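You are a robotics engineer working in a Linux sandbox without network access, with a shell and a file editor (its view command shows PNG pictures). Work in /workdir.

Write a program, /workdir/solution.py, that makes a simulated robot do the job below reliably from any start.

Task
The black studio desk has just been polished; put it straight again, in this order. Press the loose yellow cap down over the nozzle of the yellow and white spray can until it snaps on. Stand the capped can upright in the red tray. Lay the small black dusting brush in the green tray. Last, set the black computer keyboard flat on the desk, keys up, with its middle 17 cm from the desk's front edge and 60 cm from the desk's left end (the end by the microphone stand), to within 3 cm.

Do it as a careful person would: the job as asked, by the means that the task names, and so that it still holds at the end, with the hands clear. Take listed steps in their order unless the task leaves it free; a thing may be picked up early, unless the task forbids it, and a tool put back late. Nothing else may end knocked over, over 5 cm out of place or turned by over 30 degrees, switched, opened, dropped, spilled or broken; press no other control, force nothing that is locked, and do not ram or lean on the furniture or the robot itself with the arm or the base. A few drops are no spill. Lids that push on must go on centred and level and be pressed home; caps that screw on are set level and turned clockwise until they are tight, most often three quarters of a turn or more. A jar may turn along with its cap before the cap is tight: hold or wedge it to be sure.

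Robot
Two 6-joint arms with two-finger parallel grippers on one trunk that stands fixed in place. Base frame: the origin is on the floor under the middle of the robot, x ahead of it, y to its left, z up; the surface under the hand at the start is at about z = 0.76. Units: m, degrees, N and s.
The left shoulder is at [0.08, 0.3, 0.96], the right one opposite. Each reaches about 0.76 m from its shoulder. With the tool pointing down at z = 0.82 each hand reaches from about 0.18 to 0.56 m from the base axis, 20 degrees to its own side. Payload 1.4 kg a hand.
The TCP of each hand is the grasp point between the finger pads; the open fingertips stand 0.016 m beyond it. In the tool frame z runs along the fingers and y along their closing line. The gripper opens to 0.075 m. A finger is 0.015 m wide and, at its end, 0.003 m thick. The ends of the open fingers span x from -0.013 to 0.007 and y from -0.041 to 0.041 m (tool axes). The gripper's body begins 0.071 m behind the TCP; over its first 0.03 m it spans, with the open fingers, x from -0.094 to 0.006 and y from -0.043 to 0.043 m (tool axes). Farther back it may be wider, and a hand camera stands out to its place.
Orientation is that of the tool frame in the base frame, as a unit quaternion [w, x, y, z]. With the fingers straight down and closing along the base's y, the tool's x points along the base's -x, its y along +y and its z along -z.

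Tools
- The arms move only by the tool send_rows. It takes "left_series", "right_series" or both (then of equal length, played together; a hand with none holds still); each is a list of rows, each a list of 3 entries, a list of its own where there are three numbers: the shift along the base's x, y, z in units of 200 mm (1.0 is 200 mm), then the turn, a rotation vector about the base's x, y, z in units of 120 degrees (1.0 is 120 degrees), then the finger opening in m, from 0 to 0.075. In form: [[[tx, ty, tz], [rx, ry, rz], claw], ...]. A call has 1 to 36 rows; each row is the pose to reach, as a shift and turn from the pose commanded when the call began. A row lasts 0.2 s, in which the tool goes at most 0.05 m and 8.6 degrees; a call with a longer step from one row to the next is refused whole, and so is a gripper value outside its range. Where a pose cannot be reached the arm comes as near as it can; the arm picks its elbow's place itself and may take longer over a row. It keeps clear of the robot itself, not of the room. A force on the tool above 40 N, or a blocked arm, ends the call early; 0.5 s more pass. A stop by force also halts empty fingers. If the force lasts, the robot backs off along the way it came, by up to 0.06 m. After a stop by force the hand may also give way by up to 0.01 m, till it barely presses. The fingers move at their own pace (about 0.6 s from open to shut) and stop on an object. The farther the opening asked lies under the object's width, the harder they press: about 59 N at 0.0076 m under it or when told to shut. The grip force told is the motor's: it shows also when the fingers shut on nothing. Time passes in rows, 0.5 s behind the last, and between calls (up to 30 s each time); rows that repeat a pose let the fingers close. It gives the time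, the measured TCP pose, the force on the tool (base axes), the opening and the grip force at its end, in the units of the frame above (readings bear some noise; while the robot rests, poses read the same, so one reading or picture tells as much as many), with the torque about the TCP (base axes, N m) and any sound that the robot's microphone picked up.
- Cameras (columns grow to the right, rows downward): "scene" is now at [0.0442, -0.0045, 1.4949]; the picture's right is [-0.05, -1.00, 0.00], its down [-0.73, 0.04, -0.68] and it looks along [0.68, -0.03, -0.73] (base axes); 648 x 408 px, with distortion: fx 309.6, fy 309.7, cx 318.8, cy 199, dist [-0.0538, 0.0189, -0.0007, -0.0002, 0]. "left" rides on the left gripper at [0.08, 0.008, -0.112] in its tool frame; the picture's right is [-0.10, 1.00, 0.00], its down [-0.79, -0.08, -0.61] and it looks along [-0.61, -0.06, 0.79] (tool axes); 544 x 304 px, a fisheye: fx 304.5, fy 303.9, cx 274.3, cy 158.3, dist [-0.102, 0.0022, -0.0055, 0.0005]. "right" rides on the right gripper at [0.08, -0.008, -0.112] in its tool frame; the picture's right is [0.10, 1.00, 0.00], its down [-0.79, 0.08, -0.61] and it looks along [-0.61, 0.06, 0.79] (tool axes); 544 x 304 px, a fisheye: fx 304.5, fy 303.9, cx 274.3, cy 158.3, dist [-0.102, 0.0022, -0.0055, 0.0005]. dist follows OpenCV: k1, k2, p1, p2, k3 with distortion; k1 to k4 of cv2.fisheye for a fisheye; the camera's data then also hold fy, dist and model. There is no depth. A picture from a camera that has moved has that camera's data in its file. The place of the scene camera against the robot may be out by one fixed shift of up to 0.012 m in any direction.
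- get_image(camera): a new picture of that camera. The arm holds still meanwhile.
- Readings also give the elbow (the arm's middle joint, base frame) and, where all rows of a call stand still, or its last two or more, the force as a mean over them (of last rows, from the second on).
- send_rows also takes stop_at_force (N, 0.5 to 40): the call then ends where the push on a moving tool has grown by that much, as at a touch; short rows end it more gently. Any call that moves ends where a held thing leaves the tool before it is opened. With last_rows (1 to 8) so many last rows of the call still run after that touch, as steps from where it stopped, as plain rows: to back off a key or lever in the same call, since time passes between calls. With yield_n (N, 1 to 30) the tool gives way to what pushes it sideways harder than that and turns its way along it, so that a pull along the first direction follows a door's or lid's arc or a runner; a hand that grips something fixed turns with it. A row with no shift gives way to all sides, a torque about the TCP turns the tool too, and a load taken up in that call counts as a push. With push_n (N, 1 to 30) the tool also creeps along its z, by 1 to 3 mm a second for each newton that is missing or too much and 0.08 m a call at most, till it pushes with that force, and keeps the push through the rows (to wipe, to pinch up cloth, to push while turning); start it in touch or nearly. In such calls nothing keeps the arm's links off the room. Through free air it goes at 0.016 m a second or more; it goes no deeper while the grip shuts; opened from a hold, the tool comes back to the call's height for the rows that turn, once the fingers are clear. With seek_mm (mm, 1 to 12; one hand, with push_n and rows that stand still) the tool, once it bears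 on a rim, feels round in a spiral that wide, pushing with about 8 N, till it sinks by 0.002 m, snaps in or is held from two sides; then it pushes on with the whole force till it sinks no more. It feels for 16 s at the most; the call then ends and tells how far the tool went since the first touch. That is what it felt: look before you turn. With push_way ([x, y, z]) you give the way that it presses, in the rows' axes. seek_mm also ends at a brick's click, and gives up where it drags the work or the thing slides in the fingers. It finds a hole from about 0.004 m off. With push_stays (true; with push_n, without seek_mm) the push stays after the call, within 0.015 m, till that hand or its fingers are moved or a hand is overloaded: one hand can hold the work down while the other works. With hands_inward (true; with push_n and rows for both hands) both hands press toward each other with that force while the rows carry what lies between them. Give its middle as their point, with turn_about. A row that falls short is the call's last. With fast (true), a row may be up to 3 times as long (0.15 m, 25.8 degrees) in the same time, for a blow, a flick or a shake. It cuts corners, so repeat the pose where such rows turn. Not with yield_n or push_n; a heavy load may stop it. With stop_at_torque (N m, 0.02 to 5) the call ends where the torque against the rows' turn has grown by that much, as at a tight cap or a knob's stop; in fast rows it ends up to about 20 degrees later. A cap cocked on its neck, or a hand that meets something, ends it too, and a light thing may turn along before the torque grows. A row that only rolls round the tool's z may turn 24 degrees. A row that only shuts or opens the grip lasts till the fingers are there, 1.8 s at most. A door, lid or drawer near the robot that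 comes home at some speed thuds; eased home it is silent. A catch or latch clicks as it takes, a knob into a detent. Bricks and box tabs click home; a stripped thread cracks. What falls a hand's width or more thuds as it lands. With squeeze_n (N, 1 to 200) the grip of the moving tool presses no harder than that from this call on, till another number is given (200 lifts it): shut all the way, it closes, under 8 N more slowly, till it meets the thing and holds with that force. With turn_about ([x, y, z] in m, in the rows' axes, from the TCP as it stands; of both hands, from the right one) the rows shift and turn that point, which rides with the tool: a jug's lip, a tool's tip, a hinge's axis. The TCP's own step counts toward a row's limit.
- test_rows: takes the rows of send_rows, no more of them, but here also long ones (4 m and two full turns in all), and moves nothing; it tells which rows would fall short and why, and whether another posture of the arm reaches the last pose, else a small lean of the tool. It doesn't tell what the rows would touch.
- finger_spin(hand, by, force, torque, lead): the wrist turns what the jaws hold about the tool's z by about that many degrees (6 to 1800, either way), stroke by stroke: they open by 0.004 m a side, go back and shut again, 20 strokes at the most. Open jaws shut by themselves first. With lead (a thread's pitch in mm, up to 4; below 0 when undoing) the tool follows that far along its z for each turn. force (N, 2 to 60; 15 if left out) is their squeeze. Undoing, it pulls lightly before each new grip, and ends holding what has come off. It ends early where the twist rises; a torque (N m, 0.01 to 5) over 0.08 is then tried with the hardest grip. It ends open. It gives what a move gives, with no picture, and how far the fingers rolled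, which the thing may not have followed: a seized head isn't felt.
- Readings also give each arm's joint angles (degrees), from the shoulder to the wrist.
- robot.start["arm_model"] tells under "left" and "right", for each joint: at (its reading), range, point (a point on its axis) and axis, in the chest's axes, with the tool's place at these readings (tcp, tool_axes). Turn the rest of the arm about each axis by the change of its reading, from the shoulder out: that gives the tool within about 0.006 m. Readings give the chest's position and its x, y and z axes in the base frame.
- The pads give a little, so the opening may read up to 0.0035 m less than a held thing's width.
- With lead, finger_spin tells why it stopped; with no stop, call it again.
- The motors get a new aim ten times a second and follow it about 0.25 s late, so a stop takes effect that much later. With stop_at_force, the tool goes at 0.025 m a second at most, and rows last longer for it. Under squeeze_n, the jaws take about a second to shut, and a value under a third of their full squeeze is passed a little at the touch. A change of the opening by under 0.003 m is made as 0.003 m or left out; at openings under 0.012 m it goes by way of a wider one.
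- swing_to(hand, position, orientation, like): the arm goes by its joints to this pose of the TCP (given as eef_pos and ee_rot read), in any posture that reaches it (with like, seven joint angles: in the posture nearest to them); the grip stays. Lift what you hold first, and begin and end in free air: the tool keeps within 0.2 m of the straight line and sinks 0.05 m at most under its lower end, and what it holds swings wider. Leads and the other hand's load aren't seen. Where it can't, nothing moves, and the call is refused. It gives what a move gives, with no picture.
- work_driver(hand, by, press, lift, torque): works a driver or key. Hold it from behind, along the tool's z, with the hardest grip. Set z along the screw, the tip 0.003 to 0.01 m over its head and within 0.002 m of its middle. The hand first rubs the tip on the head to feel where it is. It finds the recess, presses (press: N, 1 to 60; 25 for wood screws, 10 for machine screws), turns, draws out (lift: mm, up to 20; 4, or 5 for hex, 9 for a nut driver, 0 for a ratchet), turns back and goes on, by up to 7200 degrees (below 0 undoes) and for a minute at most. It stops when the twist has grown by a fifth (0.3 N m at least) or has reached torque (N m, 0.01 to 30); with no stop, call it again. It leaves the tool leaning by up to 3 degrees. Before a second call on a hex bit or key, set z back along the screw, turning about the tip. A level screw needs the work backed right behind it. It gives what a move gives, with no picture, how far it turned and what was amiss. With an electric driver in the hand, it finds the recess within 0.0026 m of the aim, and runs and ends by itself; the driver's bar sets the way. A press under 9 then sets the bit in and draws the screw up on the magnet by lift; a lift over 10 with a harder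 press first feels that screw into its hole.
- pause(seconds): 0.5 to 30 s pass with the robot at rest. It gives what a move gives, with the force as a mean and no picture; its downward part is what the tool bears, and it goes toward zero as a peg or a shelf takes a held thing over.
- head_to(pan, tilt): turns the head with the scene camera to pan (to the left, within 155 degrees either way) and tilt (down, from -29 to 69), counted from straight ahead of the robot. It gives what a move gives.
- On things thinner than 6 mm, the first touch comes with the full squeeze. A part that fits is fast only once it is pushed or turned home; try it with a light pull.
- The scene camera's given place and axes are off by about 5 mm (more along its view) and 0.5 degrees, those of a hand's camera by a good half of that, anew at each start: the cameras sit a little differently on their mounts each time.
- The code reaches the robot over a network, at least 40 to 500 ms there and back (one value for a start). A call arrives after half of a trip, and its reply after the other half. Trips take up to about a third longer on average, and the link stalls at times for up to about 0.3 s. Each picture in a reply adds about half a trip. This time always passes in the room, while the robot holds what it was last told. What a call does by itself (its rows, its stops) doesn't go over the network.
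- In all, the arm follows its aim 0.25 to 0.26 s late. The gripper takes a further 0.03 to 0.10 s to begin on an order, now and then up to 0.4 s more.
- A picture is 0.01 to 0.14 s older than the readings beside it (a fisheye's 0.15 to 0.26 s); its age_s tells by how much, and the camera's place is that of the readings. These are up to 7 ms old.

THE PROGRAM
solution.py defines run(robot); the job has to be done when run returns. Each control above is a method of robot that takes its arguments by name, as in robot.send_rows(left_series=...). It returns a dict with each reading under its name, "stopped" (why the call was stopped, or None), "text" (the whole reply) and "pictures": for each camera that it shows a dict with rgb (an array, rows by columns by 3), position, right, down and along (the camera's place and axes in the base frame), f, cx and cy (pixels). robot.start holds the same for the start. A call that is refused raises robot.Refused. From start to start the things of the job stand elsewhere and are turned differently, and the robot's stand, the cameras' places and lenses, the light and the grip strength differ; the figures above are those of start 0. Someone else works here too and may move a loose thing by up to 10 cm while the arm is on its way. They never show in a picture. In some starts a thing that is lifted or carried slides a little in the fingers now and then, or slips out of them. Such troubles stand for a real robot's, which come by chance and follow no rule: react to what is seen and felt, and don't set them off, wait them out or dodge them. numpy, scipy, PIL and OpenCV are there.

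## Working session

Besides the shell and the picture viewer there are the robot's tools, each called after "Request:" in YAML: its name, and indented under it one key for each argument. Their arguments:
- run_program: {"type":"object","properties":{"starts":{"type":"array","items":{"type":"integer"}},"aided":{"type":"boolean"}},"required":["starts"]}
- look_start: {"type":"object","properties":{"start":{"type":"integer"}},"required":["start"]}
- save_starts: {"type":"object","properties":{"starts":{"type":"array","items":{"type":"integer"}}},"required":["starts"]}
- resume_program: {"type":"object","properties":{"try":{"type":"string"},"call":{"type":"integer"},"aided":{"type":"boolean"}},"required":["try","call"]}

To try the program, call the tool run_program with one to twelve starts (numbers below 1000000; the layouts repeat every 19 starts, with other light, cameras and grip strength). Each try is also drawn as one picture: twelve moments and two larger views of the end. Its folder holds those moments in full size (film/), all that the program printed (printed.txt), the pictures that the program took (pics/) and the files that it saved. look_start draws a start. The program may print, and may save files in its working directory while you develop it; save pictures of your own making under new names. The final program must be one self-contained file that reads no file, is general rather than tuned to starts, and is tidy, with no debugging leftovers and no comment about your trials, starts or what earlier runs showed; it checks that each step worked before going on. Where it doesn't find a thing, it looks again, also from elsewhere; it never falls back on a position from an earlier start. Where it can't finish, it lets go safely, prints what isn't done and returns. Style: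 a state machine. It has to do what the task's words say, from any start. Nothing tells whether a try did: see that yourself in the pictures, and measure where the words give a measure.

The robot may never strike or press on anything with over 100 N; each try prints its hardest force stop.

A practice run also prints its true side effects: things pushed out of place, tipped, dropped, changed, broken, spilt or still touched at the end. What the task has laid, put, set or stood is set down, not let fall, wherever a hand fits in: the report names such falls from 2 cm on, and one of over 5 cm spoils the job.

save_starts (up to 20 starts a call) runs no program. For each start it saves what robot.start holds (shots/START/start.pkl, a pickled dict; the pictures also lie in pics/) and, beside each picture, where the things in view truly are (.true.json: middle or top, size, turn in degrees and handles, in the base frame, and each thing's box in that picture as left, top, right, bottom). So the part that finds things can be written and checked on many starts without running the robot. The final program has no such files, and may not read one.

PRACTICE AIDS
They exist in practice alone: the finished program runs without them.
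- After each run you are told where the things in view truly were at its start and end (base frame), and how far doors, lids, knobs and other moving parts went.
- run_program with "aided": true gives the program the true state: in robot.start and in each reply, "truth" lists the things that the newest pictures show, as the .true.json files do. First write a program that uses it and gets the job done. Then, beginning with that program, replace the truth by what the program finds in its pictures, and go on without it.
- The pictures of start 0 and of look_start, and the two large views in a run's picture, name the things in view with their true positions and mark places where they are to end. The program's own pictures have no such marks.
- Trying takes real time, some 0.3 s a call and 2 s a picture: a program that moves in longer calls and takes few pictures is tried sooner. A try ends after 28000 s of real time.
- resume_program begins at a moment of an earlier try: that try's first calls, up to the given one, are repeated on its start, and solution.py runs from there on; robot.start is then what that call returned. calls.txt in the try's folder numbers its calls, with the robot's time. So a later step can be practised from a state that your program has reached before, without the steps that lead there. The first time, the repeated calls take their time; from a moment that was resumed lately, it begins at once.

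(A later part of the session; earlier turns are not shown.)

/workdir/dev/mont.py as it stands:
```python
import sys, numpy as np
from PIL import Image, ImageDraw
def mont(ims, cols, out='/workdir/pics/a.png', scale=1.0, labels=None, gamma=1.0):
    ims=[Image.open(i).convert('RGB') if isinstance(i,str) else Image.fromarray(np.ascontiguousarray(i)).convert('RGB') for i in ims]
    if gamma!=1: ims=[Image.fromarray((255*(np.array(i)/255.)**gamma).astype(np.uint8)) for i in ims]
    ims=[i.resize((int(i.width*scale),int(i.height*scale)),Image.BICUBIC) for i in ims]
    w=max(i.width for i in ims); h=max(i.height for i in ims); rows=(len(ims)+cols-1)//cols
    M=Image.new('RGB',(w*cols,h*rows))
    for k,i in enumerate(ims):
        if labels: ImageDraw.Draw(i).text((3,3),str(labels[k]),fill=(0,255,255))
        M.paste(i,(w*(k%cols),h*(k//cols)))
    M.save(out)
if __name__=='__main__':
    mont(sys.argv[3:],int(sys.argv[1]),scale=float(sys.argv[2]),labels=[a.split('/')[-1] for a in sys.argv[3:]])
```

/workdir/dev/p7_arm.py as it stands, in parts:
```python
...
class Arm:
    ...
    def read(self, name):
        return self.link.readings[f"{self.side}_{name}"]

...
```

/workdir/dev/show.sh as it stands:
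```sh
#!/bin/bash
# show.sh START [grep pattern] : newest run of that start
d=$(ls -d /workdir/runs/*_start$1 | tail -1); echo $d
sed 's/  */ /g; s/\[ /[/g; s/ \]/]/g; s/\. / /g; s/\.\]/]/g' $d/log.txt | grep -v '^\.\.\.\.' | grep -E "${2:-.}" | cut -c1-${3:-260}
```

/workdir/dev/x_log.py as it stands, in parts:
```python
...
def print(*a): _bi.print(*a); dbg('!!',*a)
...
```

Request:
run_program:
  starts: [25,29,37,26,31,32,35,21]

```text
start 25: the program ran to its end; ended at 709 s after 476 calls; force stops 6, the hardest at 48 N; side effects: none; picture: runs/023_start25/film.png
truly, at the start (base frame, m): furniture polish can middle [0.503, -0.048, 0.857], turned -139.0 degrees; reject tray top [0.48, -0.18, 0.763], turned -90.0 degrees; dusting brush middle [0.316, -0.153, 0.777], turned 160.0 degrees; tested tray top [0.43, -0.3, 0.763], turned 0.0 degrees; computer keyboard middle [0.319, 0.378, 0.768], turned -91.0 degrees; studio desk middle [0.66, -0.572, 0.384], turned -90.0 degrees; print key middle [0.37, 0.293, 0.784], slid to -0.0 (shut 0.0, open 0.004); f twelve key middle [0.37, 0.317, 0.784], slid to -0.0 (shut 0.0, open 0.004); scroll key middle [0.37, 0.274, 0.784], slid to -0.0 (shut 0.0, open 0.004); f eleven key middle [0.37, 0.335, 0.784], slid to -0.0 (shut 0.0, open 0.004); insert key middle [0.345, 0.293, 0.784], slid to -0.0 (shut 0.0, open 0.004); pause key middle [0.369, 0.256, 0.784], slid to -0.0 (shut 0.0, open 0.004); home key middle [0.345, 0.275, 0.784], slid to -0.0 (shut 0.0, open 0.004); backspace key middle [0.346, 0.326, 0.784], slid to -0.0 (shut 0.0, open 0.004); f ten key middle [0.371, 0.354, 0.784], slid to -0.0 (shut 0.0, open 0.004); page up key middle [0.345, 0.256, 0.784], slid to -0.0 (shut 0.0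, open 0.004)
truly, at the end (base frame, m): furniture polish can middle [0.483, -0.18, 0.86], turned -126.0 degrees; reject tray top [0.48, -0.18, 0.763], turned -90.0 degrees; dusting brush middle [0.435, -0.301, 0.78], turned 179.0 degrees; tested tray top [0.43, -0.3, 0.763], turned 0.0 degrees; computer keyboard middle [0.347, 0.262, 0.768], turned -89.0 degrees; studio desk middle [0.66, -0.572, 0.384], turned -90.0 degrees; microfiber cloth middle [0.368, -0.502, 0.763], its own corners [[0.258, -0.409, 0.763], [0.274, -0.606, 0.763], [0.471, -0.591, 0.766], [0.456, -0.395, 0.763]], 100% lying open; metronome weight middle [0.51, -0.575, 0.902], slid to 0.04 (shut 0.0, open 0.075); metronome rod middle [0.51, -0.575, 0.877], turned to 0.0 degrees (shut 0.0, open 22.0); tested tray middle [0.43, -0.3, 0.772], turned 0.0 degrees; metronome middle [0.549, -0.575, 0.86], turned -90.0 degrees; lid middle [0.483, -0.18, 0.953], turned -89.0 degrees; control key middle [0.295, 0.46, 0.784], slid to -0.0 (shut 0.0, open 0.004); system key middle [0.296, 0.436, 0.784], slid to -0.0 (shut 0.0, open 0.004); shift key middle [0.314, 0.451, 0.784], slid to -0.0 (shut 0.0, open 0.004); alt key middle [0.296, 0.413, 0.784], slid to -0.0 (shut 0.0, open 0.004)
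truly, parts that move: print key slides from 0 (shut) to 4 (open) mm: -0 at the start, -0 to -0 on the way, -0 at the end; f twelve key slides from 0 (shut) to 4 (open) mm: -0 at the start, -0 to -0 on the way, -0 at the end; scroll key slides from 0 (shut) to 4 (open) mm: -0 at the start, -0 to -0 on the way, -0 at the end; f eleven key slides from 0 (shut) to 4 (open) mm: -0 at the start, -0 to -0 on the way, -0 at the end; insert key slides from 0 (shut) to 4 (open) mm: -0 at the start, -0 to -0 on the way, -0 at the end; pause key slides from 0 (shut) to 4 (open) mm: -0 at the start, -0 to -0 on the way, -0 at the end; home key slides from 0 (shut) to 4 (open) mm: -0 at the start, -0 to -0 on the way, -0 at the end; backspace key slides from 0 (shut) to 4 (open) mm: -0 at the start, -0 to -0 on the way, -0 at the end
stand_can: the red tray is not where it should be
shift_keyboard: the left arm stopped: stopped in row 2 (left hand): the arm was blocked (hand on something outside); the commanded pose is now the measured one
shift_keyboard: the left arm stopped: stopped in row 2 (left hand): the force on the tool passed its limit at 47 N (the readings are from after the stop); the commanded pose is now the measured one
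shift_keyboard: the left arm stopped: stopped in row 2 (left hand): the force on the tool passed its limit at 44 N (the readings are from after the stop); the commanded pose is now the measured one
shift_keyboard: the left arm stopped: stopped in row 2 (left hand): the force on the tool passed its limit at 46 N (the readings are from after the stop); the commanded pose is now the measured one
shift_keyboard: the left arm stopped: stopped in row 2 (left hand): the force on the tool passed its limit at 48 N (the readings are from after the stop); the commanded pose is now the measured one
shift_keyboard: the left arm stopped: stopped in row 2 (left hand): the force on the tool passed its limit at 45 N (the readings are from after the stop); the commanded pose is now the measured one
shift_keyboard: the left arm stopped: stopped in row 2 (left hand): the force on the tool passed its limit at 43 N (the readings are from after the stop); the commanded pose is now the measured one
shift_keyboard: the left hand is held up
shift_keyboard: the left hand is held up
shift_keyboard: the left hand is held up
shift_keyboard: the left hand is held up
Not done: keyboard not in its place

start 29: the program ran to its end; ended at 332 s after 233 calls; force stops 0; side effects: none; picture: runs/023_start29/film.png
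truly, at the start (base frame, m): furniture polish can middle [0.433, -0.151, 0.857], turned -131.0 degrees; reject tray top [0.53, -0.18, 0.763], turned -90.0 degrees; dusting brush middle [0.352, -0.282, 0.777], turned -157.0 degrees; tested tray top [0.48, -0.3, 0.763], turned 0.0 degrees; computer keyboard middle [0.355, 0.22, 0.768], turned -91.0 degrees; studio desk middle [0.71, -0.572, 0.384], turned -90.0 degrees; f five key middle [0.408, 0.299, 0.784], slid to -0.0 (shut 0.0, open 0.004); six key middle [0.384, 0.308, 0.784], slid to -0.0 (shut 0.0, open 0.004); seven key middle [0.383, 0.29, 0.784], slid to -0.0 (shut 0.0, open 0.004); f six key middle [0.408, 0.28, 0.784], slid to -0.0 (shut 0.0, open 0.004); f four key middle [0.408, 0.327, 0.784], slid to -0.0 (shut 0.0, open 0.004); five key middle [0.384, 0.327, 0.784], slid to -0.0 (shut 0.0, open 0.004); eight key middle [0.383, 0.271, 0.784], slid to -0.0 (shut 0.0, open 0.004); y key middle [0.365, 0.299, 0.784], slid to -0.0 (shut 0.0, open 0.004); t key middle [0.365, 0.318, 0.784], slid to -0.0 (shut 0.0, open 0.004); u key middle [0.364, 0.281, 0.784], slid to -0.0 (shut 0.0, open 0.004)
truly, at the end (base frame, m): furniture polish can middle [0.532, -0.181, 0.86], turned -123.0 degrees; reject tray top [0.53, -0.18, 0.763], turned -90.0 degrees; dusting brush middle [0.48, -0.301, 0.78], turned 180.0 degrees; tested tray top [0.48, -0.3, 0.763], turned 0.0 degrees; computer keyboard middle [0.475, 0.244, 0.768], turned -90.0 degrees; studio desk middle [0.71, -0.572, 0.384], turned -90.0 degrees; microfiber cloth middle [0.418, -0.502, 0.763], its own corners [[0.308, -0.409, 0.763], [0.324, -0.606, 0.763], [0.521, -0.591, 0.766], [0.506, -0.395, 0.763]], 100% lying open; metronome weight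 middle [0.56, -0.575, 0.902], slid to 0.04 (shut 0.0, open 0.075); metronome rod middle [0.56, -0.575, 0.877], turned to 0.0 degrees (shut 0.0, open 22.0); tested tray middle [0.48, -0.3, 0.772], turned 0.0 degrees; lid middle [0.532, -0.181, 0.953], turned -127.0 degrees; metronome middle [0.599, -0.575, 0.86], turned -90.0 degrees; wireless mouse middle [0.62, -0.35, 0.779], turned -90.0 degrees; metronome winding key middle [0.61, -0.646, 0.79], turned to 0.0 degrees (shut 0.0, open 360.0); reject tray middle [0.53, -0.18, 0.772], turned -90.0 degrees; control key middle [0.428, 0.443, 0.784], slid to -0.0 (shut 0.0, open 0.004)
truly, parts that move: f five key slides from 0 (shut) to 4 (open) mm: -0 at the start, -0 to -0 on the way, -0 at the end; six key slides from 0 (shut) to 4 (open) mm: -0 at the start, -0 to -0 on the way, -0 at the end; seven key slides from 0 (shut) to 4 (open) mm: -0 at the start, -0 to -0 on the way, -0 at the end; f six key slides from 0 (shut) to 4 (open) mm: -0 at the start, -0 to -0 on the way, -0 at the end; f four key slides from 0 (shut) to 4 (open) mm: -0 at the start, -0 to -0 on the way, -0 at the end; five key slides from 0 (shut) to 4 (open) mm: -0 at the start, -0 to -0 on the way, -0 at the end; eight key slides from 0 (shut) to 4 (open) mm: -0 at the start, -0 to -0 on the way, -0 at the end; y key slides from 0 (shut) to 4 (open) mm: -0 at the start, -0 to -0 on the way, -0 at the end
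The desk is put straight.

start 37: the program ran to its end; ended at 289 s after 214 calls; force stops 0; side effects: none; picture: runs/023_start37/film.png
truly, at the start (base frame, m): furniture polish can middle [0.553, -0.06, 0.857], turned 116.0 degrees; reject tray top [0.53, -0.23, 0.763], turned -90.0 degrees; dusting brush middle [0.398, -0.26, 0.777], turned 159.0 degrees; tested tray top [0.48, -0.35, 0.763], turned 0.0 degrees; computer keyboard middle [0.366, 0.203, 0.768], turned -91.0 degrees; studio desk middle [0.71, -0.622, 0.384], turned -90.0 degrees; six key middle [0.395, 0.291, 0.784], slid to -0.0 (shut 0.0, open 0.004); five key middle [0.395, 0.31, 0.784], slid to -0.0 (shut 0.0, open 0.004); t key middle [0.376, 0.301, 0.784], slid to -0.0 (shut 0.0, open 0.004); f four key middle [0.419, 0.31, 0.784], slid to -0.0 (shut 0.0, open 0.004); seven key middle [0.394, 0.273, 0.784], slid to -0.0 (shut 0.0, open 0.004); y key middle [0.376, 0.282, 0.784], slid to -0.0 (shut 0.0, open 0.004); f five key middle [0.419, 0.282, 0.784], slid to -0.0 (shut 0.0, open 0.004); r key middle [0.376, 0.32, 0.784], slid to -0.0 (shut 0.0, open 0.004); four key middle [0.395, 0.329, 0.784], slid to -0.0 (shut 0.0, open 0.004); f three key middle [0.42, 0.328, 0.784], slid to -0.0 (shut 0.0, open 0.004)
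truly, at the end (base frame, m): furniture polish can middle [0.538, -0.23, 0.86], turned 113.0 degrees; reject tray top [0.53, -0.23, 0.763], turned -90.0 degrees; dusting brush middle [0.48, -0.351, 0.78], turned 180.0 degrees; tested tray top [0.48, -0.35, 0.763], turned 0.0 degrees; computer keyboard middle [0.468, 0.2, 0.768], turned -89.0 degrees; studio desk middle [0.71, -0.622, 0.384], turned -90.0 degrees; microfiber cloth middle [0.418, -0.552, 0.763], its own corners [[0.308, -0.459, 0.763], [0.324, -0.656, 0.763], [0.521, -0.641, 0.766], [0.506, -0.445, 0.763]], 100% lying open; tested tray middle [0.48, -0.35, 0.772], turned 0.0 degrees; lid middle [0.538, -0.23, 0.953], turned -98.0 degrees; metronome rod middle [0.56, -0.625, 0.877], turned to 0.0 degrees (shut 0.0, open 22.0); metronome middle [0.599, -0.625, 0.86], turned -90.0 degrees; wireless mouse middle [0.62, -0.4, 0.779], turned -90.0 degrees; reject tray middle [0.53, -0.23, 0.772], turned -90.0 degrees; charging plug middle [0.599, -0.253, 0.763], turned -100.0 degrees; control key middle [0.415, 0.397, 0.784], slid to -0.0 (shut 0.0, open 0.004)
truly, parts that move: six key slides from 0 (shut) to 4 (open) mm: -0 at the start, -0 to -0 on the way, -0 at the end; five key slides from 0 (shut) to 4 (open) mm: -0 at the start, -0 to -0 on the way, -0 at the end; t key slides from 0 (shut) to 4 (open) mm: -0 at the start, -0 to -0 on the way, -0 at the end; f four key slides from 0 (shut) to 4 (open) mm: -0 at the start, -0 to -0 on the way, -0 at the end; seven key slides from 0 (shut) to 4 (open) mm: -0 at the start, -0 to -0 on the way, -0 at the end; y key slides from 0 (shut) to 4 (open) mm: -0 at the start, -0 to -0 on the way, -0 at the end; f five key slides from 0 (shut) to 4 (open)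 mm: -0 at the start, -0 to -0 on the way, -0 at the end; r key slides from 0 (shut) to 4 (open) mm: -0 at the start, -0 to -0 on the way, -0 at the end
stand_can: the red tray is not where it should be
take_brush: the brush is not where it should be
The desk is put straight.

start 26: the program ran to its end; ended at 320 s after 211 calls; force stops 0; side effects: none; picture: runs/023_start26/film.png
truly, at the start (base frame, m): furniture polish can middle [0.551, -0.072, 0.857], turned 21.0 degrees; reject tray top [0.58, -0.23, 0.763], turned -90.0 degrees; dusting brush middle [0.423, -0.168, 0.777], turned -172.0 degrees; tested tray top [0.53, -0.35, 0.763], turned 0.0 degrees; computer keyboard middle [0.534, 0.359, 0.768], turned -91.0 degrees; studio desk middle [0.76, -0.622, 0.384], turned -90.0 degrees; right control key middle [0.486, 0.301, 0.784], slid to -0.0 (shut 0.0, open 0.004); left key middle [0.485, 0.276, 0.784], slid to -0.0 (shut 0.0, open 0.004); menu key middle [0.486, 0.325, 0.784], slid to -0.0 (shut 0.0, open 0.004); down key middle [0.485, 0.257, 0.784], slid to -0.0 (shut 0.0, open 0.004); function key middle [0.486, 0.348, 0.784], slid to -0.0 (shut 0.0, open 0.004); right key middle [0.485, 0.238, 0.784], slid to -0.0 (shut 0.0, open 0.004); right shift key middle [0.505, 0.315, 0.784], slid to -0.0 (shut 0.0, open 0.004); up key middle [0.504, 0.257, 0.784], slid to -0.0 (shut 0.0, open 0.004); right alt key middle [0.487, 0.371, 0.784], slid to -0.0 (shut 0.0, open 0.004); slash key middle [0.505, 0.35, 0.784], slid to -0.0 (shut 0.0, open 0.004)
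truly, at the end (base frame, m): furniture polish can middle [0.584, -0.235, 0.86], turned 17.0 degrees; reject tray top [0.58, -0.23, 0.763], turned -90.0 degrees; dusting brush middle [0.533, -0.353, 0.78], turned 175.0 degrees; tested tray top [0.531, -0.35, 0.763], turned 0.0 degrees; computer keyboard middle [0.531, 0.2, 0.768], turned -88.0 degrees; studio desk middle [0.76, -0.622, 0.384], turned -90.0 degrees; microfiber cloth middle [0.468, -0.552, 0.763], its own corners [[0.358, -0.459, 0.763], [0.374, -0.656, 0.763], [0.571, -0.641, 0.766], [0.556, -0.445, 0.763]], 100% lying open; tested tray middle [0.531, -0.35, 0.772], turned 0.0 degrees; metronome weight middle [0.61, -0.625, 0.902], slid to 0.04 (shut 0.0, open 0.075); lid middle [0.584, -0.235, 0.953], turned -24.0 degrees; metronome rod middle [0.61, -0.625, 0.877], turned to 0.0 degrees (shut 0.0, open 22.0); metronome middle [0.649, -0.625, 0.86], turned -90.0 degrees; reject tray middle [0.58, -0.23, 0.772], turned -90.0 degrees; wireless mouse middle [0.67, -0.4, 0.779], turned -90.0 degrees
truly, parts that move: right control key slides from 0 (shut) to 4 (open) mm: -0 at the start, -0 to -0 on the way, -0 at the end; left key slides from 0 (shut) to 4 (open) mm: -0 at the start, -0 to -0 on the way, -0 at the end; menu key slides from 0 (shut) to 4 (open) mm: -0 at the start, -0 to -0 on the way, -0 at the end; down key slides from 0 (shut) to 4 (open) mm: -0 at the start, -0 to -0 on the way, -0 at the end; function key slides from 0 (shut) to 4 (open) mm: -0 at the start, -0 to -0 on the way, -0 at the end; right key slides from 0 (shut) to 4 (open) mm: -0 at the start, -0 to -0 on the way, -0 at the end; right shift key slides from 0 (shut) to 4 (open) mm: -0 at the start, -0 to -0 on the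 way, -0 at the end; up key slides from 0 (shut) to 4 (open) mm: -0 at the start, -0 to -0 on the way, -0 at the end
The desk is put straight.

start 31: the program ran to its end; ended at 279 s after 228 calls; force stops 0; side effects: none; picture: runs/023_start31/film.png
truly, at the start (base frame, m): furniture polish can middle [0.503, 0.024, 0.857], turned -138.0 degrees; reject tray top [0.53, -0.13, 0.763], turned -90.0 degrees; dusting brush middle [0.382, -0.099, 0.777], turned -132.0 degrees; tested tray top [0.48, -0.25, 0.763], turned 0.0 degrees; computer keyboard middle [0.369, 0.373, 0.768], turned -91.0 degrees; studio desk middle [0.71, -0.522, 0.384], turned -90.0 degrees; insert key middle [0.395, 0.288, 0.784], slid to -0.0 (shut 0.0, open 0.004); backspace key middle [0.396, 0.321, 0.784], slid to -0.0 (shut 0.0, open 0.004); backslash key middle [0.377, 0.317, 0.784], slid to -0.0 (shut 0.0, open 0.004); f twelve key middle [0.42, 0.312, 0.784], slid to -0.0 (shut 0.0, open 0.004); delete key middle [0.376, 0.289, 0.784], slid to -0.0 (shut 0.0, open 0.004); print key middle [0.42, 0.288, 0.784], slid to -0.0 (shut 0.0, open 0.004); home key middle [0.395, 0.27, 0.784], slid to -0.0 (shut 0.0, open 0.004); f eleven key middle [0.42, 0.33, 0.784], slid to -0.0 (shut 0.0, open 0.004); end key middle [0.376, 0.27, 0.784], slid to -0.0 (shut 0.0, open 0.004); scroll key middle [0.42, 0.269, 0.784], slid to -0.0 (shut 0.0, open 0.004)
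truly, at the end (base frame, m): furniture polish can middle [0.533, -0.129, 0.86], turned -140.0 degrees; reject tray top [0.53, -0.13, 0.763], turned -90.0 degrees; dusting brush middle [0.483, -0.248, 0.78], turned -176.0 degrees; tested tray top [0.48, -0.25, 0.763], turned 0.0 degrees; computer keyboard middle [0.467, 0.305, 0.768], turned -89.0 degrees; studio desk middle [0.71, -0.522, 0.384], turned -90.0 degrees; microfiber cloth middle [0.418, -0.452, 0.763], its own corners [[0.308, -0.359, 0.763], [0.324, -0.556, 0.763], [0.521, -0.541, 0.766], [0.506, -0.345, 0.763]], 100% lying open; metronome weight middle [0.56, -0.525, 0.902], slid to 0.04 (shut 0.0, open 0.075); metronome rod middle [0.56, -0.525, 0.877], turned to 0.0 degrees (shut 0.0, open 22.0); metronome middle [0.599, -0.525, 0.86], turned -90.0 degrees; tested tray middle [0.48, -0.25, 0.772], turned 0.0 degrees; metronome winding key middle [0.61, -0.596, 0.79], turned to 0.0 degrees (shut 0.0, open 360.0); lid middle [0.533, -0.129, 0.953], turned -106.0 degrees; wireless mouse middle [0.62, -0.3, 0.779], turned -90.0 degrees; control key middle [0.418, 0.503, 0.784], slid to -0.0 (shut 0.0, open 0.004); system key middle [0.418, 0.48, 0.784], slid to -0.0 (shut 0.0, open 0.004)
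truly, parts that move: insert key slides from 0 (shut) to 4 (open) mm: -0 at the start, -0 to -0 on the way, -0 at the end; backspace key slides from 0 (shut) to 4 (open) mm: -0 at the start, -0 to -0 on the way, -0 at the end; backslash key slides from 0 (shut) to 4 (open) mm: -0 at the start, -0 to -0 on the way, -0 at the end; f twelve key slides from 0 (shut) to 4 (open) mm: -0 at the start, -0 to -0 on the way, -0 at the end; delete key slides from 0 (shut) to 4 (open) mm: -0 at the start, -0 to -0 on the way, -0 at the end; print key slides from 0 (shut) to 4 (open) mm: -0 at the start, -0 to -0 on the way, -0 at the end; home key slides from 0 (shut) to 4 (open) mm: -0 at the start, -0 to -0 on the way, -0 at the end; f eleven key slides from 0 (shut) to 4 (open) mm: -0 at the start, -0 to -0 on the way, -0 at the end
The desk is put straight.

start 32: the program ran to its end; ended at 312 s after 205 calls; force stops 0; side effects: none; picture: runs/023_start32/film.png
truly, at the start (base frame, m): furniture polish can middle [0.514, -0.046, 0.857], turned 69.0 degrees; reject tray top [0.53, -0.23, 0.763], turned -90.0 degrees; dusting brush middle [0.334, -0.192, 0.777], turned 89.0 degrees; tested tray top [0.48, -0.35, 0.763], turned 0.0 degrees; computer keyboard middle [0.379, 0.208, 0.768], turned -91.0 degrees; studio desk middle [0.71, -0.622, 0.384], turned -90.0 degrees; t key middle [0.389, 0.306, 0.784], slid to -0.0 (shut 0.0, open 0.004); six key middle [0.408, 0.296, 0.784], slid to -0.0 (shut 0.0, open 0.004); y key middle [0.389, 0.287, 0.784], slid to -0.0 (shut 0.0, open 0.004); five key middle [0.408, 0.315, 0.784], slid to -0.0 (shut 0.0, open 0.004); r key middle [0.389, 0.325, 0.784], slid to -0.0 (shut 0.0, open 0.004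); seven key middle [0.407, 0.278, 0.784], slid to -0.0 (shut 0.0, open 0.004); g key middle [0.37, 0.302, 0.784], slid to -0.0 (shut 0.0, open 0.004); h key middle [0.37, 0.283, 0.784], slid to -0.0 (shut 0.0, open 0.004); f key middle [0.37, 0.32, 0.784], slid to -0.0 (shut 0.0, open 0.004); u key middle [0.388, 0.269, 0.784], slid to -0.0 (shut 0.0, open 0.004)
truly, at the end (base frame, m): furniture polish can middle [0.533, -0.231, 0.86], turned 61.0 degrees; reject tray top [0.53, -0.23, 0.763], turned -90.0 degrees; dusting brush middle [0.489, -0.347, 0.78], turned 3.0 degrees; tested tray top [0.482, -0.35, 0.763], turned 0.0 degrees; computer keyboard middle [0.471, 0.204, 0.768], turned -93.0 degrees; studio desk middle [0.71, -0.622, 0.384], turned -90.0 degrees; microfiber cloth middle [0.418, -0.552, 0.763], its own corners [[0.308, -0.459, 0.763], [0.324, -0.656, 0.763], [0.521, -0.641, 0.766], [0.506, -0.445, 0.763]], 100% lying open; tested tray middle [0.482, -0.35, 0.772], turned 0.0 degrees; lid middle [0.533, -0.231, 0.953], turned -97.0 degrees; metronome rod middle [0.56, -0.625, 0.877], turned to 0.0 degrees (shut 0.0, open 22.0); metronome middle [0.599, -0.625, 0.86], turned -90.0 degrees; wireless mouse middle [0.62, -0.4, 0.779], turned -90.0 degrees; reject tray middle [0.53, -0.23, 0.772], turned -90.0 degrees; charging plug middle [0.599, -0.253, 0.763], turned -100.0 degrees
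truly, parts that move: t key slides from 0 (shut) to 4 (open) mm: -0 at the start, -0 to -0 on the way, -0 at the end; six key slides from 0 (shut) to 4 (open) mm: -0 at the start, -0 to -0 on the way, -0 at the end; y key slides from 0 (shut) to 4 (open) mm: -0 at the start, -0 to -0 on the way, -0 at the end; five key slides from 0 (shut) to 4 (open) mm: -0 at the start, -0 to -0 on the way, -0 at the end; r key slides from 0 (shut) to 4 (open) mm: -0 at the start, -0 to -0 on the way, -0 at the end; seven key slides from 0 (shut) to 4 (open) mm: -0 at the start, -0 to -0 on the way, -0 at the end; g key slides from 0 (shut) to 4 (open) mm: -0 at the start, -0 to -0 on the way, -0 at the end; h key slides from 0 (shut) to 4 (open) mm: -0 at the start, -0 to -0 on the way, -0 at the end
The desk is put straight.

start 35: the program ran to its end; ended at 332 s after 248 calls; force stops 0; side effects: none; picture: runs/023_start35/film.png
truly, at the start (base frame, m): furniture polish can middle [0.456, 0.004, 0.857], turned 148.0 degrees; reject tray top [0.48, -0.13, 0.763], turned -90.0 degrees; dusting brush middle [0.368, -0.14, 0.777], turned -173.0 degrees; tested tray top [0.43, -0.25, 0.763], turned 0.0 degrees; computer keyboard middle [0.352, 0.474, 0.768], turned -91.0 degrees; studio desk middle [0.66, -0.522, 0.384], turned -90.0 degrees; keypad star key middle [0.377, 0.291, 0.784], slid to -0.0 (shut 0.0, open 0.004); keypad slash key middle [0.377, 0.31, 0.784], slid to -0.0 (shut 0.0, open 0.004); keypad minus key middle [0.376, 0.273, 0.784], slid to -0.0 (shut 0.0, open 0.004); num key middle [0.377, 0.329, 0.784], slid to -0.0 (shut 0.0, open 0.004); keypad nine key middle [0.358, 0.292, 0.784], slid to -0.0 (shut 0.0, open 0.004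); keypad eight key middle [0.358, 0.31, 0.784], slid to -0.0 (shut 0.0, open 0.004); keypad seven key middle [0.359, 0.329, 0.784], slid to -0.0 (shut 0.0, open 0.004); pause key middle [0.402, 0.352, 0.784], slid to -0.0 (shut 0.0, open 0.004); keypad plus key middle [0.348, 0.273, 0.784], slid to -0.0 (shut 0.0, open 0.004); page up key middle [0.378, 0.352, 0.784], slid to -0.0 (shut 0.0, open 0.004)
truly, at the end (base frame, m): furniture polish can middle [0.481, -0.132, 0.86], turned 149.0 degrees; reject tray top [0.48, -0.13, 0.763], turned -90.0 degrees; dusting brush middle [0.435, -0.251, 0.78], turned 179.0 degrees; tested tray top [0.43, -0.25, 0.763], turned 0.0 degrees; computer keyboard middle [0.415, 0.314, 0.768], turned -89.0 degrees; studio desk middle [0.66, -0.522, 0.384], turned -90.0 degrees; metronome weight middle [0.51, -0.525, 0.902], slid to 0.04 (shut 0.0, open 0.075); metronome rod middle [0.51, -0.525, 0.877], turned to 0.0 degrees (shut 0.0, open 22.0); microfiber cloth middle [0.368, -0.452, 0.763], its own corners [[0.258, -0.359, 0.763], [0.274, -0.556, 0.763], [0.471, -0.541, 0.766], [0.456, -0.345, 0.763]], 100% lying open; metronome middle [0.549, -0.525, 0.86], turned -90.0 degrees; tested tray middle [0.43, -0.25, 0.772], turned 0.0 degrees; metronome winding key middle [0.56, -0.596, 0.79], turned to 0.0 degrees (shut 0.0, open 360.0); lid middle [0.481, -0.132, 0.953], turned -98.0 degrees; control key middle [0.366, 0.512, 0.784], slid to -0.0 (shut 0.0, open 0.004); system key middle [0.366, 0.489, 0.784], slid to -0.0 (shut 0.0, open 0.004); wireless mouse middle [0.57, -0.3, 0.779], turned -90.0 degrees
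truly, parts that move: keypad star key slides from 0 (shut) to 4 (open) mm: -0 at the start, -0 to -0 on the way, -0 at the end; keypad slash key slides from 0 (shut) to 4 (open) mm: -0 at the start, -0 to -0 on the way, -0 at the end; keypad minus key slides from 0 (shut) to 4 (open) mm: -0 at the start, -0 to -0 on the way, -0 at the end; num key slides from 0 (shut) to 4 (open) mm: -0 at the start, -0 to -0 on the way, -0 at the end; keypad nine key slides from 0 (shut) to 4 (open) mm: -0 at the start, -0 to -0 on the way, -0 at the end; keypad eight key slides from 0 (shut) to 4 (open) mm: -0 at the start, -0 to -0 on the way, -0 at the end; keypad seven key slides from 0 (shut) to 4 (open) mm: -0 at the start, -0 to -0 on the way, -0 at the end; pause key slides from 0 (shut) to 4 (open) mm: -0 at the start, -0 to -0 on the way, -0 at the end
The desk is put straight.

start 21: the program ran to its end; ended at 387 s after 243 calls; force stops 0; side effects: none; picture: runs/023_start21/film.png
truly, at the start (base frame, m): furniture polish can middle [0.415, -0.179, 0.857], turned 170.0 degrees; reject tray top [0.53, -0.23, 0.763], turned -90.0 degrees; dusting brush middle [0.349, -0.367, 0.777], turned -175.0 degrees; tested tray top [0.48, -0.35, 0.763], turned 0.0 degrees; computer keyboard middle [0.384, 0.269, 0.768], turned -91.0 degrees; studio desk middle [0.71, -0.622, 0.384], turned -90.0 degrees; o key middle [0.393, 0.292, 0.784], slid to -0.0 (shut 0.0, open 0.004); nine key middle [0.412, 0.301, 0.784], slid to -0.0 (shut 0.0, open 0.004); i key middle [0.393, 0.311, 0.784], slid to -0.0 (shut 0.0, open 0.004); zero key middle [0.411, 0.283, 0.784], slid to -0.0 (shut 0.0, open 0.004); eight key middle [0.412, 0.32, 0.784], slid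 to -0.0 (shut 0.0, open 0.004); k key middle [0.374, 0.307, 0.784], slid to -0.0 (shut 0.0, open 0.004); p key middle [0.393, 0.274, 0.784], slid to -0.0 (shut 0.0, open 0.004); l key middle [0.374, 0.288, 0.784], slid to -0.0 (shut 0.0, open 0.004); u key middle [0.393, 0.33, 0.784], slid to -0.0 (shut 0.0, open 0.004); j key middle [0.375, 0.325, 0.784], slid to -0.0 (shut 0.0, open 0.004)
truly, at the end (base frame, m): furniture polish can middle [0.532, -0.23, 0.86], turned 174.0 degrees; reject tray top [0.53, -0.23, 0.763], turned -90.0 degrees; dusting brush middle [0.483, -0.352, 0.78], turned 179.0 degrees; tested tray top [0.48, -0.35, 0.763], turned 0.0 degrees; computer keyboard middle [0.466, 0.203, 0.768], turned -89.0 degrees; studio desk middle [0.71, -0.622, 0.384], turned -90.0 degrees; microfiber cloth middle [0.418, -0.552, 0.763], its own corners [[0.308, -0.459, 0.763], [0.324, -0.656, 0.763], [0.521, -0.641, 0.766], [0.506, -0.445, 0.763]], 100% lying open; tested tray middle [0.48, -0.35, 0.772], turned 0.0 degrees; lid middle [0.532, -0.23, 0.953], turned -100.0 degrees; metronome rod middle [0.56, -0.625, 0.877], turned to 0.0 degrees (shut 0.0, open 22.0); metronome middle [0.599, -0.625, 0.86], turned -90.0 degrees; wireless mouse middle [0.62, -0.4, 0.779], turned -90.0 degrees; reject tray middle [0.53, -0.23, 0.772], turned -90.0 degrees; charging plug middle [0.599, -0.253, 0.763], turned -100.0 degrees; control key middle [0.417, 0.401, 0.784], slid to -0.0 (shut 0.0, open 0.004); system key middle [0.417, 0.378, 0.784], slid to -0.0 (shut 0.0, open 0.004)
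truly, parts that move: o key slides from 0 (shut) to 4 (open) mm: -0 at the start, -0 to -0 on the way, -0 at the end; nine key slides from 0 (shut) to 4 (open) mm: -0 at the start, -0 to -0 on the way, -0 at the end; i key slides from 0 (shut) to 4 (open) mm: -0 at the start, -0 to -0 on the way, -0 at the end; zero key slides from 0 (shut) to 4 (open) mm: -0 at the start, -0 to -0 on the way, -0 at the end; eight key slides from 0 (shut) to 4 (open) mm: -0 at the start, -0 to -0 on the way, -0 at the end; k key slides from 0 (shut) to 4 (open) mm: -0 at the start, -0 to -0 on the way, -0 at the end; p key slides from 0 (shut) to 4 (open) mm: -0 at the start, -0 to -0 on the way, -0 at the end; l key slides from 0 (shut) to 4 (open) mm: -0 at the start, -0 to -0 on the way, -0 at the end
stand_can: no clear way to the red tray
stand_can: the right arm cannot reach
The desk is put straight.
```

```bash
cd /workdir/dev; ./show.sh 25 . 175 | awk '/== shift_keyboard/{c++} c>=2&&c<4' | grep -v '^ S' | cut -c1-170 | head -50
```

```text
== shift_keyboard 213 t 252.2
 215 l [220 258 837] miss [1.3 -1.7 2.9 -0.2 -0.5 -0.4] w0.6
 216 l [218 258 823] miss [3.2 -1.3 2.6 -0.4 -0.9 0.4] w0.6
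 217 l [222 255 826] miss [-1.2 1.4 -0.8 0.1 0.3 -0.4] w0.6
 220 l [221 257 780] miss [0.4 -1 0.5 -0.1 -0.1 0.2] w0.6
 221 l [230 254 781] miss [-1.6 2 -0.6 -0 -0.1 0.2] w0.6
 222 l [238 255 781] miss [-1.3 1.3 -0.4 0.2 0.2 0.1] w0.6
 223 l [239 256 781] miss [5.9 0.5 -0.6 0.1 -0.9 -0.3] w0.4
 224 l [239 257 780] miss [6.5 -0.4 -0.1 0.3 -1.7 -0.3] F [0.6 0 -0.1] w0.4
 225 l [240 257 780] miss [6.5 -0.1 -0.1 0.4 -1.7 -0.3] F [1.5 0 -0.4] w0.2
 226 l [240 257 780] miss [6.9 0.2 -0.1 0.4 -1.7 -0.3] F [2.5 0.1 -0.6] w0.2
 227 l [240 256 780] miss [6.7 0.4 -0.1 0.4 -1.6 -0.3] F [3.5 0.1 -0.9] ft [-7.6, 0.7, 4.4] lag [36.2 8.5] w0.2
 228 l [240 256 780] miss [7 0.6 -0.1 0 -1.6 -0.2] F [4.4 0.1 -1.1] ft [-5.6, -2.3, 4.3] lag [43.9 10.1] w0.0
 229 l [241 256 780] miss [6.6 0.7 -0.2 -0 -1.5 -0.2] F [5.4 0.1 -1.4] ft [-7.8, -3.8, 1.5] lag [54.2 12.5] w0.0
 230 l [241 256 780] miss [6.4 0.5 -0 0.2 -1.4 -0.2] F [6.4 0.2 -1.6] ft [-7.6, -4.5, 1.4] lag [61.5 14.1] w0.0
 231 l [242 256 780] miss [6.1 0.6 -0.2 0.2 -1.1 -0.1] F [7.4 0.2 -1.8] ft [-9.5, -4.0, 3.7] lag [68.6 15.4] w0.0
 232 l [244 257 780] miss [5.5 -0.2 0.1 0.1 -0.9 -0.2] F [8.3 0.2 -2.1] ft [-13.8, -4.0, 8.1] lag [72.1 15.7] w0.0
 233 l [248 259 780] miss [2.3 -1.6 -0.2 -0.4 -0.9 -0.4] F [8.8 0.2 -2.2] ft [-11.3, -3.2, 6.0] lag [72.9 16.3] w0.0
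 234 l [250 259 780] miss [10.2 -2.2 -0.3 -0.4 -2 -0.3] F [9 0.2 -2.3] ft [-13.9, -4.3, 5.5] lag [81.3 17.8] w0.0
 235 l [258 261 780] miss [-0.4 -3.5 -0.3 -0.8 0.5 -0.1] F [10 0.3 -2.5] ft [-6.5, -3.4, 0.5] lag [77.7 17.3] w0.0
 236 l [262 261 781] miss [7.2 -3.9 -0.8 -1.2 -1.2 0.1] F [9.9 0.3 -2.5] ft [-14.6, -3.0, 7.5] lag [85.6 18] w0.0
 237 l [267 262 781] miss [7.1 -4 -0.9 -0.7 -1.5 -0.5] F [10.6 0.3 -2.6] ft [-13.2, -1.4, 7.0] lag [92.3 19.6] w0.0
 238 l [268 261 781] miss [11.5 -3.4 -1.1 -0.9 -2.4 -0.5] F [11.2 0.3 -2.8] ft [-16.6, -2.7, 9.4] lag [101.8 21.7] w0.0
 ** 239 stopped in row 2 (left hand): the arm was blocked (hand on something outside); the commanded pose is now the measured one []
 239 l [263 262 782] miss [0 0 0 0 0 0] w0.6
 240 l [262 256 834] miss [-12.1 0.8 0.1 0.2 3.4 0.8] w0.6
!! shift_keyboard: the left arm stopped: stopped in row 2 (left hand): the arm was blocked (hand on something outside); the commanded pose is now the measured one
== back_off 241 t 300.0
== survey 241 t 300.0
 243 l [75 549 1002] miss [-15.1 11.3 -2.2 2.3 -1.7 0.6] w0.6
== shift_keyboard 247 t 312.7
 250 l [259 257 840] miss [-11.2 1.4 0.6 1.2 1.5 1.3] w0.6
 251 l [249 259 824] miss [-0.9 -0.7 1.3 -0.3 -0.3 0.4] w0.6
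 254 l [251 257 780] miss [-2.3 1.8 0.5 -0.1 0 0.1] w0.6
 255 l [248 259 780] miss [0.3 -0.4 0.4 0.1 0.1 0.4] w0.6
 256 l [258 255 782] miss [-3.1 3.4 -1.7 0.4 1 0.1] w0.6
 257 l [268 259 782] miss [-3 0.4 -1.5 -0.1 0.8 -0.2] w0.6
 258 l [273 259 782] miss [2.6 0.2 -1.6 0 -0.5 -0] w0.6
 259 l [273 259 782] miss [6.6 0.4 -1.7 -0.2 -1.1 -0.1] F [0.3 0 -0] w0.2
 260 l [274 259 782] miss [6 0.5 -1.7 0.1 -1.6 0] F [1.3 0 -0.1] w0.2
 261 l [274 259 782] miss [6.7 0.5 -1.5 0 -1.7 -0] F [2.3 0 -0.2] w0.2
 262 l [274 259 781] miss [7.6 0 -0.7 -0.2 -1.8 0.1] F [3.3 0.1 -0.3] w0.2
 263 l [273 259 780] miss [7.7 -0 0.3 -0.2 -2.1 0.1] F [4.3 0.1 -0.3] ft [-18.5, -6.4, 32.7] lag [27.3 6.6] w0.2
 ** 264 stopped in row 2 (left hand): the force on the tool passed its limit at 47 N (the readings are from after the stop); the commanded pose is now the measured one []
 264 l [267 261 781] miss [0 0 0 0 0 0] w0.6
 265 l [251 258 836] miss [4.3 0.7 -1.7 0.8 -0.4 -0.1] w0.6
!! shift_keyboard: the left arm stopped: stopped in row 2 (left hand): the force on the tool passed its limit at 47 N (the readings are from after the stop); the commande
== back_off 266 t 344.7
== survey 266 t 344.7
 268 l [67 553 1004] miss [-7 6.6 -4.2 0.6 -1.4 -0.2] w0.6
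```

```bash
cd /workdir/dev; cat > t53.py <<'E'
from lib import *
import re
for d in sorted(sum((glob.glob(f'../runs/{r}*/log.txt') for r in sys.argv[1:]),[])):
    t=open(d).read().split('== shift_keyboard')[1:]; out=''
    for s in t[:4]:
        s=s.split('== ')[0]; R=[]
        for l in s.split('\n'):
            m=re.match(r'\s+\d+ l \[(.*?)\] miss \[(.*?)\](?: F \[(.*?)\])?(?: ft \[(.*?)\] lag \[(.*?)\])?',l)
            if m and m.group(4):
                f=lambda k:np.array([float(x) for x in m.group(k).replace(',',' ').split()])
                R.append(np.r_[f(1),f(2)[2],np.linalg.norm(f(3)),np.hypot(*f(4)[:2]),f(4)[2],f(5)])
        if R:
            R=np.array(R); out+='\n    at %s n%d ff max %.1f med %.1f read %.0f fz med %.0f max %.0f  missz %.1f..%.1f lag %.0f/%.0f'%(R[0,:3].astype(int),len(R),R[:,4].max(),np.median(R[len(R)//2:,4]),np.median(R[len(R)//2:,5]),np.median(R[:,6]),R[:,6].max(),R[:,3].min(),R[:,3].max(),R[:,7].max(),R[:,8].max())
    print(d[8:-8],out)
E
python t53.py 023 021_start9 021_start14
```

```text
021_start14 
    at [356 554 781] n11 ff max 8.8 med 8.7 read 10 fz med 1 max 3  missz -1.3..-0.1 lag 55/12
    at [289 257 777] n13 ff max 8.0 med 7.7 read 9 fz med -1 max 5  missz -0.7..3.1 lag 63/12
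021_start9 
    at [354 581 781] n14 ff max 8.8 med 8.4 read 9 fz med 1 max 3  missz -1.3..0.1 lag 54/12
    at [287 252 777] n13 ff max 9.4 med 9.0 read 11 fz med 1 max 4  missz -1.4..3.1 lag 68/13
023_start21 
    at [383 505 782] n10 ff max 8.3 med 8.1 read 10 fz med -0 max 3  missz -1.5..0.8 lag 48/10
    at [296 203 780] n13 ff max 8.6 med 8.2 read 11 fz med 4 max 9  missz -0.8..2.5 lag 62/12
023_start25 
    at [313 600 781] n15 ff max 10.2 med 10.0 read 10 fz med 1 max 2  missz -2.2..1.1 lag 64/14
    at [240 256 780] n12 ff max 11.5 med 10.3 read 14 fz med 5 max 9  missz -1.1..0.1 lag 102/22
    at [273 259 780] n1 ff max 4.3 med 4.3 read 20 fz med 33 max 33  missz 0.3..0.3 lag 27/7
    at [275 259 783] n2 ff max 5.5 med 5.5 read 22 fz med 27 max 29  missz -0.7..-0.6 lag 36/8
023_start26 
    at [521 578 780] n18 ff max 8.6 med 8.4 read 10 fz med -1 max 0  missz -3.5..3.8 lag 60/12
023_start29 
    at [375 -11 780] n6 ff max 7.2 med 6.6 read 10 fz med -1 max 1  missz -3.2..1.3 lag 50/11
    at [279 250 778] n15 ff max 9.0 med 8.5 read 13 fz med 5 max 9  missz -1.4..2.2 lag 77/15
023_start31 
    at [359 596 781] n10 ff max 9.3 med 8.5 read 11 fz med 1 max 2  missz -2.5..0.6 lag 60/13
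    at [293 305 778] n13 ff max 9.7 med 8.3 read 11 fz med 1 max 8  missz -2.0..2.5 lag 83/16
023_start32 
    at [304 218 779] n14 ff max 8.7 med 8.6 read 10 fz med 0 max 4  missz -1.3..2.4 lag 68/13
023_start35 
    at [339 713 780] n18 ff max 7.4 med 6.8 read 9 fz med -2 max -1  missz -0.8..1.4 lag 51/11
    at [269 307 781] n11 ff max 9.0 med 8.5 read 10 fz med 5 max 7  missz -0.3..1.6 lag 70/14
023_start37 
    at [291 201 777] n13 ff max 8.1 med 7.8 read 10 fz med 1 max 4  missz -2.9..2.9 lag 59/11
```

```bash
cd /workdir/dev; for s in 29 37 26 31 32 35 21 25; do ./show.sh $s 'F \[-0 -0 -3\]' | grep ' l ' | head -1 | cut -c1-100; done; ./show.sh 21 . 230 | awk '/== stand_can/{c++} c>=1' | head -24
```

```text
 169 l [374 -37 773] miss [0.5 1.8 -4.9 -0.2 0.3 0.2] F [-0 -0 -3] w0.0
 173 l [519 603 773] miss [2.7 1.2 -5.2 0.7 -0.4 0] F [-0 -0 -3] w0.3
 166 l [361 622 776] miss [-0.5 1.4 -8 0.2 -0.3 0.3] F [-0 -0 -3] w0.0
 178 l [340 727 779] miss [1.1 -0.1 -12 0.2 -0.1 -0.5] F [-0 -0 -3] w0.0
 186 l [382 518 774] miss [0.3 0.1 -6.1 -0.2 0.1 0] F [-0 -0 -3] w0.0
 180 l [312 628 778] miss [0.3 -0.4 -9.8 0.1 -0 0.1] F [-0 -0 -3] w0.6
== stand_can 106 t 154.3
!! stand_can: no clear way to the red tray
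== back_off 106 t 154.3
 106 r [421 -244 1020] miss [-0.3 -0 0 0 0.2 -0.2] F [0 0 2] w54.9
== survey 107 t 155.9
 108 r [321 -448 1014] miss [0.6 -0.8 0.1 -0.2 -0.7 -0.1] F [0 0 2] w54.9
 S {'can': (317, -449, -30), 'desk': (309, 802, 0), 'keyboard': (389, 267, -1), 'red tray': (541, -233, -90), 'green tray': (486, -353, 0), 'brush': (352, -366, 5)} off [0.0864 -0.066] spare -0.2163 -0.1290
== stand_can 113 t 164.8
 113 r [321 -448 1014] miss [0.8 -0.7 0.2 -0.2 -0.7 -0.1] F [0 0 2] w54.9 every row is in reach
!! stand_can: the right arm cannot reach
== back_off 114 t 164.8
 114 r [322 -448 1020] miss [-0.6 -0.3 -0 0.1 -0.1 -0.1] F [0 0 2] w54.9
== survey 115 t 169.3
 S {'can': (317, -449, -30), 'desk': (308, 802, 0), 'keyboard': (389, 267, -1), 'red tray': (541, -234, -90), 'green tray': (485, -350, 0), 'brush': (352, -366, 5)} off [0.0863 -0.0661] spare -0.2154 -0.1282
== stand_can 119 t 174.7
 120 r [548 -232 1006] miss [-6.4 0.6 -0.8 -0.3 1.5 0.6] F [0 0 2] w54.9
 L 122 err [1 -3.3 2.4 -1.3 0.1 3] can [554 -236 807] 1.0/1.0 tilt 2.3 red [541 -233 760] 0.9/1.0 gre [485 -350 760] 0.8/0.0 inhand [63.7 -3 190.4]
 123 r [535 -233 987] miss [6.2 1.7 6.3 0.5 -2.3 -0.1] F [0 0 2] w54.9
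 124 r [540 -231 998] miss [0.4 0.3 -5 -0.3 0.7 -0.2] F [0 0 2] w54.9
 125 r [542 -231 999] miss [-1.1 -0.3 -5.9 0.1 0.9 -0.1] F [0 0 2] w54.9
 126 r [541 -231 989] miss [-0 -0.3 4.7 0.1 -0.8 -0.1] F [0 0 2] w54.9
 127 r [540 -231 994] miss [0.5 -0.2 -0.7 -0.1 -0.1 -0.1] F [0 0 2] w54.9
 L 129 err [0.4 -3.1 2.8 -1.2 0.2 3] can [540 -233 794] 1.0/1.0 tilt 0.2 red [541 -233 760] 0.9/1.0 gre [485 -350 760] 0.8/0.0 inhand [63.9 -3 190.3]
 130 r [540 -230 979] miss [0.3 -0.2 0.1 0.1 -0.2 0.1] F [0 0 2] w54.9
```

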